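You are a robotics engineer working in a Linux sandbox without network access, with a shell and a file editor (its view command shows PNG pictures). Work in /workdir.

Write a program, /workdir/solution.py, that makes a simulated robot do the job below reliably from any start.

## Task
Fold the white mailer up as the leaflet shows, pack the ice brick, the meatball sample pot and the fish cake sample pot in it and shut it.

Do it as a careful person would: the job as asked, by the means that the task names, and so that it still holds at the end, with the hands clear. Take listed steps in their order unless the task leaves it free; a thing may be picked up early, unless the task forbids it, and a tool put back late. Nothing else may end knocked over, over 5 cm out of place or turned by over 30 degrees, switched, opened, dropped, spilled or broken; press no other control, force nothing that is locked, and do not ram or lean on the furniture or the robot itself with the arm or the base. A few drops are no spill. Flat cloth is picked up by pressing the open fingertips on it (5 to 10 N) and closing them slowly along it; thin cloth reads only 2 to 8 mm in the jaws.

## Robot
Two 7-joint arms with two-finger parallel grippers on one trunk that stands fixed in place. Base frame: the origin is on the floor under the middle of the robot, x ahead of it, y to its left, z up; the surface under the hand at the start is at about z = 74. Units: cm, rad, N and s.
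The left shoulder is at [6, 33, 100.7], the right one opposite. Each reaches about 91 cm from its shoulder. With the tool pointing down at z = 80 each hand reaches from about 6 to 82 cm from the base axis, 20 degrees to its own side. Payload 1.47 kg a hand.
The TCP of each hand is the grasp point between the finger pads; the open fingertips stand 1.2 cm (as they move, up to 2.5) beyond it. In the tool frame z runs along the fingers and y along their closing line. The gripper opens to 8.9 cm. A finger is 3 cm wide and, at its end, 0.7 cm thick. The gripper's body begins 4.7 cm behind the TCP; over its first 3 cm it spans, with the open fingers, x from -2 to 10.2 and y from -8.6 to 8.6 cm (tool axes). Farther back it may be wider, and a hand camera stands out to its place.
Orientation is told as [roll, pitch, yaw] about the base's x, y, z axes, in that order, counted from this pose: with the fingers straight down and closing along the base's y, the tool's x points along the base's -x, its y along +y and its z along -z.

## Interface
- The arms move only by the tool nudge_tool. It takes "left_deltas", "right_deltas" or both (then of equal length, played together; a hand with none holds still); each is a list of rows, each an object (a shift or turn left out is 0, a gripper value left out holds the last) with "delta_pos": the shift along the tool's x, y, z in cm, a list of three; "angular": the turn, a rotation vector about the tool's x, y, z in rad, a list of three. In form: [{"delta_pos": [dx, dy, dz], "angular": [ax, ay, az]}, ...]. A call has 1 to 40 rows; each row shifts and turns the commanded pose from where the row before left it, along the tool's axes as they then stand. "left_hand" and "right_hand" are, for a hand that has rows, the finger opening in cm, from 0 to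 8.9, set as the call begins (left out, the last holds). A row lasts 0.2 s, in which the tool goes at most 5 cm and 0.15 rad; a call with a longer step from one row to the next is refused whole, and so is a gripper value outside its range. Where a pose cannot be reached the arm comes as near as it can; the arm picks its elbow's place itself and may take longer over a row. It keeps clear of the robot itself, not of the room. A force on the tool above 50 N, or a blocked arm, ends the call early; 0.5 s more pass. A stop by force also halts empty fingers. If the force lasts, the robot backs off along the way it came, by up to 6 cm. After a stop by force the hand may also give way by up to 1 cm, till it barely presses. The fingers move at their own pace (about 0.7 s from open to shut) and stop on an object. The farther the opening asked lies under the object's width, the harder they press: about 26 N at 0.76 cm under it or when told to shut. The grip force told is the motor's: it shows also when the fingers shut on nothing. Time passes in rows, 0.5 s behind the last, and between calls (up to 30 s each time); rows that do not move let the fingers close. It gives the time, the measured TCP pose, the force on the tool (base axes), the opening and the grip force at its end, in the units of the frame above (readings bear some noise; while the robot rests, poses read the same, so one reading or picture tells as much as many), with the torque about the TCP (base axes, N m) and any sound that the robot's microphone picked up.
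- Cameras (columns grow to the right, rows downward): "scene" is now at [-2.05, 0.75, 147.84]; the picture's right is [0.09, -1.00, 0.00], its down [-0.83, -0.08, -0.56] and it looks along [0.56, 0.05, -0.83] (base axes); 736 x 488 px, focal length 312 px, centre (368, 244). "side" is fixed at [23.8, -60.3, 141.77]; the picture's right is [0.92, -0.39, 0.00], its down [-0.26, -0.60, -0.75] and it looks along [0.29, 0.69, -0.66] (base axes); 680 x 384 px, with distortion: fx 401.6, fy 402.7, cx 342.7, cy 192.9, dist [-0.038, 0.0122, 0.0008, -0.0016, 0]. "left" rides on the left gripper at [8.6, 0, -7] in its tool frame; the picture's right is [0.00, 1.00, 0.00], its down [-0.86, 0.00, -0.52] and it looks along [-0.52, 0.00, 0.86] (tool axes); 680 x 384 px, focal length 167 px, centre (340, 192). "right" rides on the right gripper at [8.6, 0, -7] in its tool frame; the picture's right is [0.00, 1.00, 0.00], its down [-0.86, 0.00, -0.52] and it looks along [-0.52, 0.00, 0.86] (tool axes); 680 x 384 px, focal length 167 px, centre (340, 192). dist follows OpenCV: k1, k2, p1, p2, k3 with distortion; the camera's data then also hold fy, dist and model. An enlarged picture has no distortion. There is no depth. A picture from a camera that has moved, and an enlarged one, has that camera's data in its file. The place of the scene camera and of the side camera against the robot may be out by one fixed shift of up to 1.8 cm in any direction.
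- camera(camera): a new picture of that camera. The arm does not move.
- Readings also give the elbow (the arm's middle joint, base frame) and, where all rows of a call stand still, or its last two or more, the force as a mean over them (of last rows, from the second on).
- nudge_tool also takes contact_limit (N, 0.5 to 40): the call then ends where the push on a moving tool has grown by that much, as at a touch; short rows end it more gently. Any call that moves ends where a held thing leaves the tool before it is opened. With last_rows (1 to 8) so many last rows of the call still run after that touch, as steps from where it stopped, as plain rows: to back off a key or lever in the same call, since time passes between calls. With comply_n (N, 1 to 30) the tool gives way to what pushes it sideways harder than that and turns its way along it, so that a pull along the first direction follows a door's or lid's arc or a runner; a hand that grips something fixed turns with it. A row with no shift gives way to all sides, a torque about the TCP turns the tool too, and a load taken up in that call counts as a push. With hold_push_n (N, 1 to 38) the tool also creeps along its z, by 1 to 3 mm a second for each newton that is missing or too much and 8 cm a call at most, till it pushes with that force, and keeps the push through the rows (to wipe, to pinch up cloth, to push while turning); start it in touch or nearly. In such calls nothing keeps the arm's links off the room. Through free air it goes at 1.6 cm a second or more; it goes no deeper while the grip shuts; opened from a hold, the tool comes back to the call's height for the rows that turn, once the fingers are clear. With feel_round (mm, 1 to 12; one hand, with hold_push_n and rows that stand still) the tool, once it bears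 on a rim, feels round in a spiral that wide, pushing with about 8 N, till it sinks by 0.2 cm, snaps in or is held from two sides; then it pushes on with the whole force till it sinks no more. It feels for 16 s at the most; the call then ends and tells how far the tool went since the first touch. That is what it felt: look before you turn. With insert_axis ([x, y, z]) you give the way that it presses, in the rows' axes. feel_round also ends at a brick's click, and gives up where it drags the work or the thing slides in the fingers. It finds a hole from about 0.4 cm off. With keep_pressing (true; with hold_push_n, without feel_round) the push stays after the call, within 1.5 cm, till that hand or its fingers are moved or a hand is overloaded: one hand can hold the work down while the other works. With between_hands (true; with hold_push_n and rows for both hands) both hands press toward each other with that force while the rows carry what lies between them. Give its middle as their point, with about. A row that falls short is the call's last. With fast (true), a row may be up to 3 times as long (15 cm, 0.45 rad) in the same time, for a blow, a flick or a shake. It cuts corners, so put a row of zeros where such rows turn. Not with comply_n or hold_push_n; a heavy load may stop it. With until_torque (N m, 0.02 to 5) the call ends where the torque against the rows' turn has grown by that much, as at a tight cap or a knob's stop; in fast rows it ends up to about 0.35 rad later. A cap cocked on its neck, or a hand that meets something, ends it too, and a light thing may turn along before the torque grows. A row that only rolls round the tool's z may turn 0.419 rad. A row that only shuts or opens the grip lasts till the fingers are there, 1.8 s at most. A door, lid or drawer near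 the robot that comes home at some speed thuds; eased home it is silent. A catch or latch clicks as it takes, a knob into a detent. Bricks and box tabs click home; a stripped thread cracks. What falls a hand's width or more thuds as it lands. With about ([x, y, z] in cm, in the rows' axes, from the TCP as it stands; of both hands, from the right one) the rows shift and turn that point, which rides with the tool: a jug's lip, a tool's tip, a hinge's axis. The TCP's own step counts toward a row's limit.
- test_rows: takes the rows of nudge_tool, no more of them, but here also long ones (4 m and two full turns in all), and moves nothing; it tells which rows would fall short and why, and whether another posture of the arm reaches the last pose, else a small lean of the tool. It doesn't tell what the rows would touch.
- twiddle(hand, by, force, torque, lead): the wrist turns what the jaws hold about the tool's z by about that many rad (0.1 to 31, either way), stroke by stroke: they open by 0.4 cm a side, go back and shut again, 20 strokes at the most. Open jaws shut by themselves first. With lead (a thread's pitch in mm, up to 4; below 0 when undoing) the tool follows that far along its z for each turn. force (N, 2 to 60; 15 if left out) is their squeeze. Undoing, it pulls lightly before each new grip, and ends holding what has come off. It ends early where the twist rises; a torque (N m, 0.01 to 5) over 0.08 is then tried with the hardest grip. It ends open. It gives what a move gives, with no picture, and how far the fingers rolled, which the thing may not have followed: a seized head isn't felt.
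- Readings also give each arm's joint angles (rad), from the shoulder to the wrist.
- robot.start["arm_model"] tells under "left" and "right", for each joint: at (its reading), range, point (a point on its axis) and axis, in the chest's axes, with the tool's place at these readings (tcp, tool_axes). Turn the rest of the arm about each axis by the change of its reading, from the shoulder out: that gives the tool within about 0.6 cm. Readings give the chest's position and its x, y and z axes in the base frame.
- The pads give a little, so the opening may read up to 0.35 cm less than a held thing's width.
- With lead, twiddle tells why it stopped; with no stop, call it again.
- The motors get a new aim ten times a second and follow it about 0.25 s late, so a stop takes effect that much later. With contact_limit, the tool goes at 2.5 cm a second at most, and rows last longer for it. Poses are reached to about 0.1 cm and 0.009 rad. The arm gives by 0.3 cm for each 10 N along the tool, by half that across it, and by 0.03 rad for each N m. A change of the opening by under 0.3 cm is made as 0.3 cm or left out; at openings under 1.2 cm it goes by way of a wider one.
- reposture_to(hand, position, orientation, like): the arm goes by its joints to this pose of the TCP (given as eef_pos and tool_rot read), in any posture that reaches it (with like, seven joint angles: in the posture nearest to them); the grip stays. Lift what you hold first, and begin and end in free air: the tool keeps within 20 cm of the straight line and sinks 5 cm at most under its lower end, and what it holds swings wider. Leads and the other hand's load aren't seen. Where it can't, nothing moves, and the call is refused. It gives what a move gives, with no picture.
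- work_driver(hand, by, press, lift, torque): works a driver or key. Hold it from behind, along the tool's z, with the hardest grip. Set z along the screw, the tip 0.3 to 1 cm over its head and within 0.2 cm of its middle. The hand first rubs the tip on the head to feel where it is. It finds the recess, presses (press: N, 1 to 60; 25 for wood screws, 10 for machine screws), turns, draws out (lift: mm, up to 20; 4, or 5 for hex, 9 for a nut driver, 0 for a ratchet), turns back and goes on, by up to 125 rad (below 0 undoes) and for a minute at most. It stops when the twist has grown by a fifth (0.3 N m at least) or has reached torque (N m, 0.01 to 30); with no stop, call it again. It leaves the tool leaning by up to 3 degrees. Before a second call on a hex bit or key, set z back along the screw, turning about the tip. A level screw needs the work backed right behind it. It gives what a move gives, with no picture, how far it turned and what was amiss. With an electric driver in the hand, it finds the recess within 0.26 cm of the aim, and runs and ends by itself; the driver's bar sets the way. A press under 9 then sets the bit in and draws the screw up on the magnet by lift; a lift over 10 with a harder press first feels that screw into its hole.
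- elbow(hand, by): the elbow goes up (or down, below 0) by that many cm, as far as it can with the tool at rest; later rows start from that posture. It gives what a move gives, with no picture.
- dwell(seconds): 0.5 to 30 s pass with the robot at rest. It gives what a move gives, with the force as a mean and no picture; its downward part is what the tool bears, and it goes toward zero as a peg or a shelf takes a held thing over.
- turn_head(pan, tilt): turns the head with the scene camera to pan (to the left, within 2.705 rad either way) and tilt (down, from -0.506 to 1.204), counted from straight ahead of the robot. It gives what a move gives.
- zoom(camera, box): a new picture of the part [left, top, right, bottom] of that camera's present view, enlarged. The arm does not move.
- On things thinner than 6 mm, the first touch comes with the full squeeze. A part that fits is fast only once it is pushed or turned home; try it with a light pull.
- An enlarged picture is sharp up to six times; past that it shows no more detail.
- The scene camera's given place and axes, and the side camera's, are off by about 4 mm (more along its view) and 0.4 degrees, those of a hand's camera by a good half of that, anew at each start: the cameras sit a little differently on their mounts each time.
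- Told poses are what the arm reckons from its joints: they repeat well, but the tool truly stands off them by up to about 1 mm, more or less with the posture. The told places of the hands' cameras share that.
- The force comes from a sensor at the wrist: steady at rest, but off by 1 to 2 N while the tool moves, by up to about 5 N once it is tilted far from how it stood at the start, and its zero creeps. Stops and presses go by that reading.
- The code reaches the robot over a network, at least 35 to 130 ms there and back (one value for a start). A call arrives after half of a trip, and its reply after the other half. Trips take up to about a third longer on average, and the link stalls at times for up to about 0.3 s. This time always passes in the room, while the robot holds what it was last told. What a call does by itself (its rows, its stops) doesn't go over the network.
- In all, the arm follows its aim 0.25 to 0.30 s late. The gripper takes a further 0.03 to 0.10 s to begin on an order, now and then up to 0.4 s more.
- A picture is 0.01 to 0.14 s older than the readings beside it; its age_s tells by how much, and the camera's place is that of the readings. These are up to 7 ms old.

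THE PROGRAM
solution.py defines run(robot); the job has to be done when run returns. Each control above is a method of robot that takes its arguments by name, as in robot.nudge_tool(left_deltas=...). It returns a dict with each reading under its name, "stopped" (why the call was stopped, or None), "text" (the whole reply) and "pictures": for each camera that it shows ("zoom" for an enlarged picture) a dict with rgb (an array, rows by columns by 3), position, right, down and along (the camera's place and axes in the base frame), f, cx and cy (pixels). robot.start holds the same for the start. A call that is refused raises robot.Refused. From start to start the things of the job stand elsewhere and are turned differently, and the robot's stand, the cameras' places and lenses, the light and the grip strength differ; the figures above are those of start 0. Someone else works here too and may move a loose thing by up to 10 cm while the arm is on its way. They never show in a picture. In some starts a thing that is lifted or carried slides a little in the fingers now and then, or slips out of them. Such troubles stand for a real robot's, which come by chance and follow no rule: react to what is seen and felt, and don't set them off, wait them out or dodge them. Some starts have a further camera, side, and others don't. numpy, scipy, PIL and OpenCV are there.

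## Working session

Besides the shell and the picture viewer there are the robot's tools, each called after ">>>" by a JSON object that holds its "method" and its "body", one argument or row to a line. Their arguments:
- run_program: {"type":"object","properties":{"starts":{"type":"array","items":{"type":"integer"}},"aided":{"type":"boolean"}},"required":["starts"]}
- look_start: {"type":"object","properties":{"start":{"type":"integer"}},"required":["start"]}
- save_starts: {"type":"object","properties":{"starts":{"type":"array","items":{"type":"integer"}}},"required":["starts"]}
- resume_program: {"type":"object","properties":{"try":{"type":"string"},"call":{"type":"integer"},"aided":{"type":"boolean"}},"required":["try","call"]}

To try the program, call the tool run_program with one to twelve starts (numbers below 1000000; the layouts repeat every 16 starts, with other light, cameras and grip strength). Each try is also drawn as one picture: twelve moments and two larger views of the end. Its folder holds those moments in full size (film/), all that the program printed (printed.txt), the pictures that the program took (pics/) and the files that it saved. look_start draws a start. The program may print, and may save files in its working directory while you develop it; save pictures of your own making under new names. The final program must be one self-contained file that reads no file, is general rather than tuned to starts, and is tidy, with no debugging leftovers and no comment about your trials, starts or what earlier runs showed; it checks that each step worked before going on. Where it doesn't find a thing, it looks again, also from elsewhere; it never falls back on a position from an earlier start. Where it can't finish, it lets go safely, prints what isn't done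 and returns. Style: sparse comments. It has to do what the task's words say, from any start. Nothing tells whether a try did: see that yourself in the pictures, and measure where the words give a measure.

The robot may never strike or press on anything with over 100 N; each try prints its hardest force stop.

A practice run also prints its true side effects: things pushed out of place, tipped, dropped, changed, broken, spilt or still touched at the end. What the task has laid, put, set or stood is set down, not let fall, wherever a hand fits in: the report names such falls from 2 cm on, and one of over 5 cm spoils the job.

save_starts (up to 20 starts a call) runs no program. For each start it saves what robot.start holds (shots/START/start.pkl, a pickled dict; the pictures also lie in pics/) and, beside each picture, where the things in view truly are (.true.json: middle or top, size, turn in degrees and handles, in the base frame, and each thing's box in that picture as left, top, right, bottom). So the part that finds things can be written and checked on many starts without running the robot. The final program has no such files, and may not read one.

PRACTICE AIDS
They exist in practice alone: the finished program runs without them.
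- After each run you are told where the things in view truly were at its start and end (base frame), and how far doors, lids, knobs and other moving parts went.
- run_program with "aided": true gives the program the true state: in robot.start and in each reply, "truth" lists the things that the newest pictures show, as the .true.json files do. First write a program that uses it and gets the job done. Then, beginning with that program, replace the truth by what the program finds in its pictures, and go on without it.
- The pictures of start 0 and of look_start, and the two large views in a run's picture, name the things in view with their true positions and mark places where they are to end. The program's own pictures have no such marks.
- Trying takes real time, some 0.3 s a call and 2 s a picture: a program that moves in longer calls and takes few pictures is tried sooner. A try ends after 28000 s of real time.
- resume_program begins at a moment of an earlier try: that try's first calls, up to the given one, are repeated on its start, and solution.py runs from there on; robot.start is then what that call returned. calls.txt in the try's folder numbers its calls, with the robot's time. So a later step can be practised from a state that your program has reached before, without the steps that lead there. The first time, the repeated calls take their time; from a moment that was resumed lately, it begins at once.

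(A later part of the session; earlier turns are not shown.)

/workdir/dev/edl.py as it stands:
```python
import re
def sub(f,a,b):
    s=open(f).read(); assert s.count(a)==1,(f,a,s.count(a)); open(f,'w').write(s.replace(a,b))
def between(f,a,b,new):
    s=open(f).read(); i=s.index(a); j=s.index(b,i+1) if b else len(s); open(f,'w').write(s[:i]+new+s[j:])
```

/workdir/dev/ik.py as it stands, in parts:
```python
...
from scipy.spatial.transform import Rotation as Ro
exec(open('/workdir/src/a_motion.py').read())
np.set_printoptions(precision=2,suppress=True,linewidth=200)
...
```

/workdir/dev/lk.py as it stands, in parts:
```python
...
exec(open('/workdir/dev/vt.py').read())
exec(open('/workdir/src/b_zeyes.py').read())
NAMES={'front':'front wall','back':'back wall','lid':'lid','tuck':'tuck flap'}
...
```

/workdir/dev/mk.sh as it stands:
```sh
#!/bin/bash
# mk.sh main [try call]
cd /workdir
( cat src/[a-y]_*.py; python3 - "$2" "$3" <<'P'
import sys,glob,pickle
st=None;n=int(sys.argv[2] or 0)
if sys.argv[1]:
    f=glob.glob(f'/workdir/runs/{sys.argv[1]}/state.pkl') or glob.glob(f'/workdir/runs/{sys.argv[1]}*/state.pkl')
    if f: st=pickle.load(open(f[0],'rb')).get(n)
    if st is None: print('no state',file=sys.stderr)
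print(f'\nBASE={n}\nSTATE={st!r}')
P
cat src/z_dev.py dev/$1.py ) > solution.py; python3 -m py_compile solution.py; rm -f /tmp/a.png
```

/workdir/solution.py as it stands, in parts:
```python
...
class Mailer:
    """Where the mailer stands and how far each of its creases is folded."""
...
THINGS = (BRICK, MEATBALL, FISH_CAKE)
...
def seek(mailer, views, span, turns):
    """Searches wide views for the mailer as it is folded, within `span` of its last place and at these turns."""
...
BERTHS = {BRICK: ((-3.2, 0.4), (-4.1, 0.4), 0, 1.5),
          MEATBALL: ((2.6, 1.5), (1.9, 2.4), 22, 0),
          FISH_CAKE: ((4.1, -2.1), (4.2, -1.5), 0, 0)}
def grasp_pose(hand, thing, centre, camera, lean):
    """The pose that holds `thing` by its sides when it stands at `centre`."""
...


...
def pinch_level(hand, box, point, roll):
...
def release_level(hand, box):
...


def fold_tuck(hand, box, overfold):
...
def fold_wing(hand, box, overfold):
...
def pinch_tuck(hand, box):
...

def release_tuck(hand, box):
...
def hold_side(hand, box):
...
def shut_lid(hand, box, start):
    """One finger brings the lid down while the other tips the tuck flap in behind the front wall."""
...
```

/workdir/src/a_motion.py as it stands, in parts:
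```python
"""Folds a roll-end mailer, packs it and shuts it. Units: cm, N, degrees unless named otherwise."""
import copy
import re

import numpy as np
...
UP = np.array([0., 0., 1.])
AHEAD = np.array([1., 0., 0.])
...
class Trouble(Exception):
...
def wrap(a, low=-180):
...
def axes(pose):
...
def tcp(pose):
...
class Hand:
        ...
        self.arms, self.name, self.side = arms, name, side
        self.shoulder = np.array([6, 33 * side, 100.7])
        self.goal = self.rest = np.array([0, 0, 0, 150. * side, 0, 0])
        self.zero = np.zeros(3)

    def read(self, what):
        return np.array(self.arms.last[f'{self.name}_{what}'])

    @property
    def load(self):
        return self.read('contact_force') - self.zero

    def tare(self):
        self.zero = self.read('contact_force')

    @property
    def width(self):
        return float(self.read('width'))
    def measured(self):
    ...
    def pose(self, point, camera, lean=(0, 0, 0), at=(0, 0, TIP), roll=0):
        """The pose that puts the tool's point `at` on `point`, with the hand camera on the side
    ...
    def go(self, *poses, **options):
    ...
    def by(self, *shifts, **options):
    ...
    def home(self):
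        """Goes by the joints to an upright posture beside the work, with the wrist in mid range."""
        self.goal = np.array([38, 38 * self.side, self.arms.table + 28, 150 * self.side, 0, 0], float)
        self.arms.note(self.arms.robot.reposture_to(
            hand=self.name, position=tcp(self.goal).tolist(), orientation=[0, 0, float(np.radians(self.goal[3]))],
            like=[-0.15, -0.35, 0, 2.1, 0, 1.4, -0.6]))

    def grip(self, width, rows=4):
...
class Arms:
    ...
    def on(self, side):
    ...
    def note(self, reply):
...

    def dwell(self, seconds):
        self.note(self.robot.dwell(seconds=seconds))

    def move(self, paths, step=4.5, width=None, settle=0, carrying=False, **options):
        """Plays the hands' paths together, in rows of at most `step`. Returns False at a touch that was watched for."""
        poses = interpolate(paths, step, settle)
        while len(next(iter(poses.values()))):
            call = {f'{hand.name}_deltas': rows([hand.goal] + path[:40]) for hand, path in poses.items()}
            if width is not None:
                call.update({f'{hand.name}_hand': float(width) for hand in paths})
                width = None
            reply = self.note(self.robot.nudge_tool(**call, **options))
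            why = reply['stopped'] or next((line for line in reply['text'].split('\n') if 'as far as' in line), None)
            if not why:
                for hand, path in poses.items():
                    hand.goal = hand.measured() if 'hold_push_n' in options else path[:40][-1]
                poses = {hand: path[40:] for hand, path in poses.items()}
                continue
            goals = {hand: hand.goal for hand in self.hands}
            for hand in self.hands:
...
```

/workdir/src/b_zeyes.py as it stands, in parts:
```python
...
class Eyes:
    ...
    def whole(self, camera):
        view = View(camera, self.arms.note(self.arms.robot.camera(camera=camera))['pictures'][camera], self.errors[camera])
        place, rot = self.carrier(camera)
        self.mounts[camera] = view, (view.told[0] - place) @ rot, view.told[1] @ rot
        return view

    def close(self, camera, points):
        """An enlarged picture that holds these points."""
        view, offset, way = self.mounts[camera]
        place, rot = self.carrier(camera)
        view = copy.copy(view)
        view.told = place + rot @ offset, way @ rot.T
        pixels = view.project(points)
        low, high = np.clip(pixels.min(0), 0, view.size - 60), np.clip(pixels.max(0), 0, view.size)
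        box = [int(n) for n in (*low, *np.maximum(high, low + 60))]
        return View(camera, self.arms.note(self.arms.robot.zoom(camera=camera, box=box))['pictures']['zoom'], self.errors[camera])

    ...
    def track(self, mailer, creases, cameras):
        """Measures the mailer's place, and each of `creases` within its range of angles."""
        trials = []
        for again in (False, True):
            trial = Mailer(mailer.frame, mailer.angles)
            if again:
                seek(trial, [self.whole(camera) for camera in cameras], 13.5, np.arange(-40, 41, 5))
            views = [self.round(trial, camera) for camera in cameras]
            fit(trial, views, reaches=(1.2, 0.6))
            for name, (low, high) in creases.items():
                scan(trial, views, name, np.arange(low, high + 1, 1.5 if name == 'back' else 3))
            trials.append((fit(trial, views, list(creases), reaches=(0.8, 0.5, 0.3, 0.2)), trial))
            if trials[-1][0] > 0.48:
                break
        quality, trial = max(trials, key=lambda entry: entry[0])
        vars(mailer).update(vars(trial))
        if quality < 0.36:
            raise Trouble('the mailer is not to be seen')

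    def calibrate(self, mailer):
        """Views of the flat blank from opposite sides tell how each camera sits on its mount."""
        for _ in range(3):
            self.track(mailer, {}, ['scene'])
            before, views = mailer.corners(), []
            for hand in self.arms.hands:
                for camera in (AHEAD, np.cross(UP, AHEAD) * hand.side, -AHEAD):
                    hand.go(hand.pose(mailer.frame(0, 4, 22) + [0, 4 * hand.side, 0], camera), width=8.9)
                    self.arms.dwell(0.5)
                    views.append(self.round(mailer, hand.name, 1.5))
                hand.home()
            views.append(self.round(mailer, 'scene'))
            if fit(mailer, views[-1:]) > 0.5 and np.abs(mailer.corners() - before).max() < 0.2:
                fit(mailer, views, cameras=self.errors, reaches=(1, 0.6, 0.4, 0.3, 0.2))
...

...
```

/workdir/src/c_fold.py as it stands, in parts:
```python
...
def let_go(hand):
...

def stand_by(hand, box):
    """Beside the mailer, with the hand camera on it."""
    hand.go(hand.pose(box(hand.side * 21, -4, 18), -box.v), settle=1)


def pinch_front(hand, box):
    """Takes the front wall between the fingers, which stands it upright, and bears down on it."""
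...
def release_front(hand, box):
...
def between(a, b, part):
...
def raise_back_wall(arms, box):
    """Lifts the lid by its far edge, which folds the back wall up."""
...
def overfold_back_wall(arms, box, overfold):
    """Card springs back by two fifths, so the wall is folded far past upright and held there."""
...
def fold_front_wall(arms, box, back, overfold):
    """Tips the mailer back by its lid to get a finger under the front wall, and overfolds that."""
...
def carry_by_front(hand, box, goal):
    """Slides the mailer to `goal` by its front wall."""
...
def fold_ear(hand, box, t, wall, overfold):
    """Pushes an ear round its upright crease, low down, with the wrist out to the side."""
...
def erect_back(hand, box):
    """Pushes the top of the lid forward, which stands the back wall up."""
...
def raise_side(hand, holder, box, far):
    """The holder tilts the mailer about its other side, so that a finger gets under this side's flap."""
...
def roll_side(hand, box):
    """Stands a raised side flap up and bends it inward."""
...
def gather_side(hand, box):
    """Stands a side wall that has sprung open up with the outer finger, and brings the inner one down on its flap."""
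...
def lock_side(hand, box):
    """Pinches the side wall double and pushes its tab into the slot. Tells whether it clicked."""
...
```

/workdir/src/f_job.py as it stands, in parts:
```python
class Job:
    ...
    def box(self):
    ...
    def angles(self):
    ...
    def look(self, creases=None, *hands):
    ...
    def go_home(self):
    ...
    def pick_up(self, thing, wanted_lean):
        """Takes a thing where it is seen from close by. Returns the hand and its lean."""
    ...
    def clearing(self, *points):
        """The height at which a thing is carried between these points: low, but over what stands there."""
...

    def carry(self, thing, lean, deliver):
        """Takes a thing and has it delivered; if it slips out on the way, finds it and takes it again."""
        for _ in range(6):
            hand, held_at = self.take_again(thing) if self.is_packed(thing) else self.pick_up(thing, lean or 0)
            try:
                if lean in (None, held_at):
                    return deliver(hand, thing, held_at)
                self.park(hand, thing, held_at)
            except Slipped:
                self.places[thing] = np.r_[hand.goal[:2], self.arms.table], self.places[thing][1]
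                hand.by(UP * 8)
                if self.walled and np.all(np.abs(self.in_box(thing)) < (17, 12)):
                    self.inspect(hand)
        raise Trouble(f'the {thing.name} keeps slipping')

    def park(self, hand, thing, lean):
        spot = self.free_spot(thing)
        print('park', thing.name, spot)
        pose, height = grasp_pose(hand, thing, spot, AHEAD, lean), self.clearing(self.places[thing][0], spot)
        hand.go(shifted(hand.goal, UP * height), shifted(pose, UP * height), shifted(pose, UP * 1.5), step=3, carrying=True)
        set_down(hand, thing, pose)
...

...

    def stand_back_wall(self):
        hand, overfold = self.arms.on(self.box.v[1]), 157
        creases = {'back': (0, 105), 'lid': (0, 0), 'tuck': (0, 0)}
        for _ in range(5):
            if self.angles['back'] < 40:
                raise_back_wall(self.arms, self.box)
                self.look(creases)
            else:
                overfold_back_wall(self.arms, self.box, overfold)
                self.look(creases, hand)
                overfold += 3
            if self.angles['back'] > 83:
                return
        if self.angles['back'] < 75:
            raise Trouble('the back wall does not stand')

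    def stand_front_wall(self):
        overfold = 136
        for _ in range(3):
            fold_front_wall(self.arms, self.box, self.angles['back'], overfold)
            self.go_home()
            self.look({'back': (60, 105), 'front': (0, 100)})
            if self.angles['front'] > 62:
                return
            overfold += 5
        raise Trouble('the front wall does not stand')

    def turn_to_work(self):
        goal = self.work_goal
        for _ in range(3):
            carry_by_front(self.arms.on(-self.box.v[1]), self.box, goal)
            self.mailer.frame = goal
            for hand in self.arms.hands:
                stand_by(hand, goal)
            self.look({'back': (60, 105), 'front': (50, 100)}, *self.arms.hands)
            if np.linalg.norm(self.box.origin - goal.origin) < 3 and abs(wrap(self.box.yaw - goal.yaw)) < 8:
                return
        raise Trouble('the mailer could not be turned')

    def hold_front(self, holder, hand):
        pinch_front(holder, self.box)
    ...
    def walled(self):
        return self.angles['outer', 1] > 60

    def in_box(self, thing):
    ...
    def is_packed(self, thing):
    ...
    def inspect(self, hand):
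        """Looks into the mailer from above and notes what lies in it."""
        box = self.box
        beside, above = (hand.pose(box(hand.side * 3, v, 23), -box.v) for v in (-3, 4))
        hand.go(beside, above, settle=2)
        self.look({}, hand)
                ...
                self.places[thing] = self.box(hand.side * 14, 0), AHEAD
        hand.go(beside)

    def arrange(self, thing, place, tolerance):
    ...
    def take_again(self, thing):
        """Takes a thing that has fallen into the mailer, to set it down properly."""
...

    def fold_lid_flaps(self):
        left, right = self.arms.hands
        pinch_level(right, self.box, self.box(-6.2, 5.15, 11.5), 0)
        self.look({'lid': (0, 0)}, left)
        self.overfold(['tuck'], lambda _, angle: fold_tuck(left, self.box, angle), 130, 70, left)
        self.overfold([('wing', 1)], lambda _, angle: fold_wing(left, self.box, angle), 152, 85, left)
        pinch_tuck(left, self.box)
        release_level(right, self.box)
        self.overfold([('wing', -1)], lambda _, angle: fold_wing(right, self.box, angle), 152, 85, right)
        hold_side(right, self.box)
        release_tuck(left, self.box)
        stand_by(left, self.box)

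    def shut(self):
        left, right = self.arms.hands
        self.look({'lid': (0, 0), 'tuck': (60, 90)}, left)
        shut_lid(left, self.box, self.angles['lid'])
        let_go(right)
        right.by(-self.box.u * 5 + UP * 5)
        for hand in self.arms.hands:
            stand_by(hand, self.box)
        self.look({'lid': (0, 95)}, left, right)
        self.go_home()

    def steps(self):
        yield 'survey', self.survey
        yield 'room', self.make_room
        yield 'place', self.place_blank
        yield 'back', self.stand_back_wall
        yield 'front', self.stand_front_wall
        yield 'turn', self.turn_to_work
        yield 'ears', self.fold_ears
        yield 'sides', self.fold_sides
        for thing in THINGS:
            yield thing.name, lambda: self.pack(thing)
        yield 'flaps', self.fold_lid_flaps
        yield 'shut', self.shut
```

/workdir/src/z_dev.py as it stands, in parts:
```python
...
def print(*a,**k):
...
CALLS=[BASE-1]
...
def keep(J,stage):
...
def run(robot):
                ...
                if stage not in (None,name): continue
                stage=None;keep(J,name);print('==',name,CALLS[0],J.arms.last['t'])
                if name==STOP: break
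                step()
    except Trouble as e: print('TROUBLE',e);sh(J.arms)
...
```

```bash
cd /workdir && cp -r src /tmp/src_bak1 && cat > /tmp/e1.py <<'E'
exec(open('/workdir/dev/edl.py').read())
A='/workdir/src/a_motion.py';F='/workdir/src/f_job.py';Z='/workdir/src/b_zeyes.py';C='/workdir/src/c_fold.py';D='/workdir/src/z_dev.py'
sub(A,'''        self.arms.note(self.arms.robot.reposture_to(
            hand=self.name, position=tcp(self.goal).tolist(), orientation=[0, 0, float(np.radians(self.goal[3]))],
            like=[-0.15, -0.35, 0, 2.1, 0, 1.4, -0.6]))
''','''        self.arms.call('reposture_to', hand=self.name, position=tcp(self.goal).tolist(),
                       orientation=[0, 0, float(np.radians(self.goal[3]))], like=[-0.15, -0.35, 0, 2.1, 0, 1.4, -0.6])

    def back_off(self):
        """Lets go of any card, draws back along the fingers and rises."""
        self.goal = self.measured()
        if self.goal[2] < self.arms.table + 22:
            if 0.15 < self.width < 1.2:
                self.grip(2)
            self.by(axes(self.goal)[:, 2] * -7, step=1.5)
            self.by(UP * max(self.arms.table + 22 - self.goal[2], 0), step=3)
''')
sub(A,'''    def dwell(self, seconds):
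        self.note(self.robot.dwell(seconds=seconds))
''','''    def call(self, control, **arguments):
        try:
            return self.note(getattr(self.robot, control)(**arguments))
        except self.robot.Refused as refusal:
            raise Trouble(f'{control} was refused: {refusal}')

    def dwell(self, seconds):
        self.call('dwell', seconds=seconds)
''')
sub(A,"reply = self.note(self.robot.nudge_tool(**call, **options))","reply = self.call('nudge_tool', **call, **options)")
sub(Z,"self.arms.note(self.arms.robot.camera(camera=camera))","self.arms.call('camera', camera=camera)")
sub(Z,"self.arms.note(self.arms.robot.zoom(camera=camera, box=box))","self.arms.call('zoom', camera=camera, box=box)")
sub(Z,'''        for again in (False, True):
            trial = Mailer(mailer.frame, mailer.angles)
            if again:
                seek(trial, [self.whole(camera) for camera in cameras], 13.5, np.arange(-40, 41, 5))
''','''        for span, turns in ((0, 0), (13.5, 40), (18, 180)):
            trial = Mailer(mailer.frame, mailer.angles)
            if span:
                seek(trial, [self.whole(camera) for camera in cameras], span, np.arange(-turns, turns + 1, 5))
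''')
sub(Z,"            if trials[-1][0] > 0.48:\n","            if max(quality for quality, _ in trials) > (0.4 if span else 0.48):\n")
between(F,'    def carry(self','    def park(','''    def carry(self, thing, lean, deliver):
        """Takes a thing and has it delivered; if it slips out on the way, finds it and takes it again."""
        for _ in range(6):
            hand, held_at = self.take_again(thing) if self.is_packed(thing) else self.pick_up(thing, lean or 0)
            try:
                if lean in (None, held_at):
                    return deliver(hand, thing, held_at)
                self.park(hand, thing, held_at)
            except Slipped:
                self.places[thing] = np.r_[hand.goal[:2], self.arms.table], self.places[thing][1]
                hand.by(UP * 8)
                if self.walled and np.all(np.abs(self.in_box(thing)) < (17, 12)):
                    self.inspect(hand)
            except Trouble:
                if hand.read('grasp_force') > 5 and abs(hand.width - thing.width) < 0.5:
                    self.park(hand, thing, held_at)
                raise
        raise Trouble(f'the {thing.name} keeps slipping')

''')
sub(F,'''        pose, height = grasp_pose(hand, thing, spot, AHEAD, lean), self.clearing(self.places[thing][0], spot)''',
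'''        pose, height = grasp_pose(hand, thing, spot, AHEAD, lean), self.clearing(hand.goal[:3], spot)''')
between(F,'    def stand_back_wall','    @property\n    def walled','''    def stand_back_wall(self):
        hand, overfold = self.arms.on(self.box.v[1]), 157
        creases = {'back': (0, 105), 'lid': (0, 0), 'tuck': (0, 0)}
        self.look(creases)
        for _ in range(5):
            if self.angles['back'] > 83:
                return
            if self.angles['back'] < 40:
                raise_back_wall(self.arms, self.box)
                self.look(creases)
            else:
                overfold_back_wall(self.arms, self.box, overfold)
                self.look(creases, hand)
                overfold += 3
        if self.angles['back'] < 75:
            raise Trouble('the back wall does not stand')

    def stand_front_wall(self):
        overfold = 136
        for _ in range(4):
            self.look({'back': (60, 105), 'front': (0, 100)})
            if self.angles['front'] > 62:
                return
            overfold += 5 * (self.angles['front'] > 30)
            fold_front_wall(self.arms, self.box, self.angles['back'], overfold)
            self.go_home()
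        raise Trouble('the front wall does not stand')

    def turn_to_work(self):
        goal = self.work_goal
        for _ in range(4):
            self.look({'back': (60, 105), 'front': (50, 100)})
            if np.linalg.norm(self.box.origin - goal.origin) < 3 and abs(wrap(self.box.yaw - goal.yaw)) < 8:
                return
            carry_by_front(self.arms.on(-self.box.v[1]), self.box, goal)
            self.mailer.frame = goal
        raise Trouble('the mailer could not be turned')

    def review(self, creases=None):
        """Looks at the mailer with both hands standing by."""
        self.arms.move({hand: [beside(hand, self.box)] for hand in self.arms.hands}, settle=1)
        self.look({'back': (60, 105), 'front': (50, 100), **(creases or {})}, *self.arms.hands)

    def hold_front(self, holder, hand):
        pinch_front(holder, self.box)
        self.angles['front'] = 90
        self.look({'back': (60, 105)}, hand)

    def overfold(self, creases, fold, aim, wanted, hand):
        """Folds each crease to `aim`, and farther as long as it springs back to less than `wanted`."""
        aims = {crease: aim for crease in creases if self.angles[crease] < wanted}
        for _ in range(3):
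            if not aims:
                return
            for crease, angle in aims.items():
                fold(crease, angle)
            stand_by(hand, self.box)
            self.look(dict.fromkeys(creases, (-15, 110)), hand)
            aims = {crease: min(angle + np.clip(wanted + 4 - self.angles[crease], 0, 8) * 1.6, aim + 14)
                    for crease, angle in aims.items() if self.angles[crease] < wanted}
        if any(self.angles[crease] < wanted - 10 for crease in aims):
            raise Trouble('a flap does not stay folded')

    def fold_ears(self, hand, holder):
        def fold(crease, angle):
            wall = crease[0].split()[0]
            fold_ear(hand, self.box, 1 if wall == 'back' else -1, self.angles[wall], angle)

        ears = [('back ear', hand.side), ('front ear', hand.side)]
        self.review(dict.fromkeys(ears, (-15, 110)))
        self.hold_front(holder, hand)
        self.overfold(ears, fold, 156, 85, hand)
        release_front(holder, self.box)

    def fold_side(self, hand, holder):
        s = hand.side
        outer, inner = ('outer', s), ('inner', s)
        self.review({outer: (0, 90), inner: (0, 100)})
        self.hold_front(holder, hand)
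        if self.angles[outer] < 25:
            raise_side(hand, holder, self.box, 9.47 if self.angles['outer', -s] > 60 else 20.4)
            self.look({outer: (0, 70), 'back': (60, 105)}, hand)
            if self.angles[outer] < 25:
                raise Trouble('a side flap could not be lifted')
        if self.angles['outer', -s] < 60:
            erect_back(hand, self.box)
            self.look({'back': (60, 105)}, hand)
        for _ in range(3):
            if self.angles[inner] + self.angles['top', s] < 50:
                roll_side(hand, self.box)
                self.angles.update({('top', s): 50, inner: 50})
            else:
                gather_side(hand, self.box)
            if lock_side(hand, self.box):
                break
        else:
            raise Trouble('the tab of a side wall does not click in')
        stand_by(hand, self.box)
        self.angles.update({outer: 90, ('top', s): 88, inner: 92, ('back ear', s): 90, ('front ear', s): 90})
        release_front(holder, self.box)
        self.review({outer: (30, 90)})
        if self.angles[outer] < 80:
            raise Trouble('a side wall does not hold')

''')
between(F,'    def fold_lid_flaps',None,'''    def fold_lid_flaps(self):
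        left, right = self.arms.hands
        self.review({'lid': (-9, 30), 'tuck': (0, 100), ('wing', 1): (0, 110), ('wing', -1): (0, 110)})
        begun = self.angles['wing', -1] > 20
        if not begun:
            pinch_level(right, self.box, self.box(-6.2, 5.15, 11.5), 0)
            self.look({'lid': (0, 0)}, left)
            self.overfold(['tuck'], lambda _, angle: fold_tuck(left, self.box, angle), 130, 70, left)
            self.overfold([('wing', 1)], lambda _, angle: fold_wing(left, self.box, angle), 152, 85, left)
        pinch_tuck(left, self.box)
        if not begun:
            release_level(right, self.box)
        self.overfold([('wing', -1)], lambda _, angle: fold_wing(right, self.box, angle), 152, 85, right)
        release_tuck(left, self.box)

    def shut(self):
        left, right = self.arms.hands
        for _ in range(3):
            self.review({'lid': (-9, 95), 'tuck': (45, 100)})
            if self.angles['lid'] > 87:
                return self.go_home()
            hold_side(right, self.box)
            self.look({'lid': (-9, 95)}, left)
            shut_lid(left, self.box, self.angles['lid'])
            let_go(right)
            right.by(-self.box.u * 5 + UP * 5)
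        raise Trouble('the lid does not stay shut')

    def withdraw(self):
        for action in (Hand.back_off, Hand.home):
            for hand in self.arms.hands:
                with contextlib.suppress(Trouble):
                    action(hand)

    def steps(self):
        left, right = self.arms.hands
        return [('find the things', self.survey),
                ('make room', self.make_room),
                ('lay the blank out', self.place_blank),
                ('fold the back wall', self.stand_back_wall),
                ('fold the front wall', self.stand_front_wall),
                ('turn the mailer', self.turn_to_work),
                ('fold the left ears', partial(self.fold_ears, left, right)),
                ('fold the right ears', partial(self.fold_ears, right, left)),
                ('lock the right wall', partial(self.fold_side, right, left)),
                ('lock the left wall', partial(self.fold_side, left, right)),
                *[(f'pack the {thing.name}', partial(self.pack, thing)) for thing in THINGS],
                ("fold the lid's flaps", self.fold_lid_flaps),
                ('shut the lid', self.shut)]

    def attempt(self, name, step):
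        """Each step begins with a look at how things stand, so it can be taken up again after a trouble."""
        for _ in range(4):
            try:
                step()
                return True
            except Trouble as trouble:
                print(f'Trying to {name}: {trouble}.')
                self.withdraw()
        return False
''')
sub(F,'''        for _ in range(3):
            self.carry(thing, BERTHS[thing][2], self.stow)
''','''        for _ in range(3):
            self.review()
            self.carry(thing, BERTHS[thing][2], self.stow)
''')
sub(F,'''            for hand in self.arms.hands:
                stand_by(hand, self.box)
            print('packed\'''','''            print('packed\'''')
sub(F,'''        beside, above = (hand.pose(box(hand.side * 3, v, 23), -box.v) for v in (-3, 4))
        hand.go(beside, above, settle=2)''','''        before, above = (hand.pose(box(hand.side * 3, v, 23), -box.v) for v in (-3, 4))
        hand.go(before, above, settle=2)''')
sub(F,"        hand.go(beside)\n","        hand.go(before)\n")
sub(C,'''def stand_by(hand, box):
    """Beside the mailer, with the hand camera on it."""
    hand.go(hand.pose(box(hand.side * 21, -4, 18), -box.v), settle=1)
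''','''def beside(hand, box):
    """Beside the mailer, with the hand camera on it."""
    return hand.pose(box(hand.side * 21, -4, 18), -box.v)


def stand_by(hand, box):
    hand.go(beside(hand, box), settle=1)
''')
sub(A,"import copy\nimport re\n","import contextlib\nimport copy\nimport re\nfrom functools import partial\n")
sub(D,'''                stage=None;keep(J,name);print('==',name,CALLS[0],J.arms.last['t'])
                if name==STOP: break
                step()''','''                stage=None;keep(J,name);print('==','_'.join(name.replace("'s",'').split()[-2:]).replace('the_',''),CALLS[0],J.arms.last['t'])
                if name==STOP: break
                if not J.attempt(name,step): print('GAVE UP');break
            else: print('DONE',J.arms.last['t'])''')
E
python3 /tmp/e1.py && dev/mk.sh full && grep -n "Trying" solution.py | head -2
```

```text
1599:                print(f'Trying to {name}: {trouble}.')
```

View /workdir/start0/pics/000_scene.png

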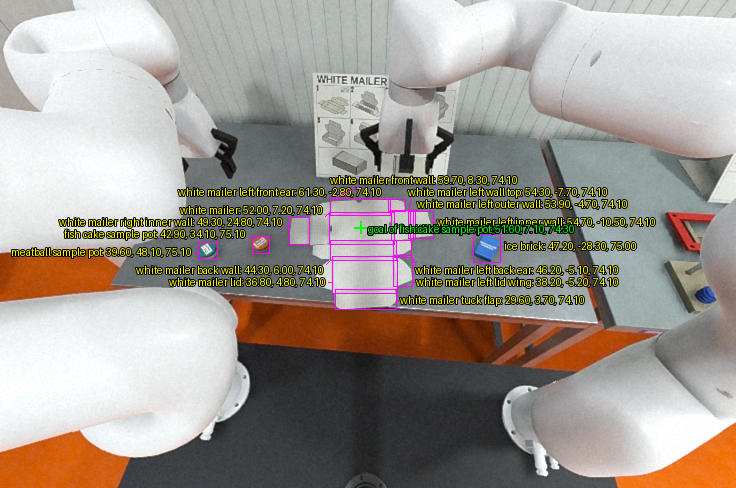

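```bash
cd /workdir && cat > /tmp/e1.py <<'E'
exec(open('/workdir/dev/edl.py').read())
F='/workdir/src/f_job.py'
sub(F,'''        self.look({'back': (60, 105), 'front': (50, 100), **(creases or {})}, *self.arms.hands)
''','''        walls = {} if self.walled else {'back': (60, 105), 'front': (50, 100)}
        self.look({**walls, **(creases or {})}, *self.arms.hands)
''')
sub(F,'''        self.angles.update({outer: 90, ('top', s): 88, inner: 92, ('back ear', s): 90, ('front ear', s): 90})
''','''        self.angles.update(dict.fromkeys(['front', 'back', outer, ('top', s), inner, ('back ear', s), ('front ear', s)], 90))
''')
sub(F,"        return self.angles['outer', 1] > 60\n","        return self.angles['inner', 1] > 80 and self.angles['outer', 1] > 80\n")
E
python3 /tmp/e1.py && dev/mk.sh full
```

```text
(no output)
```

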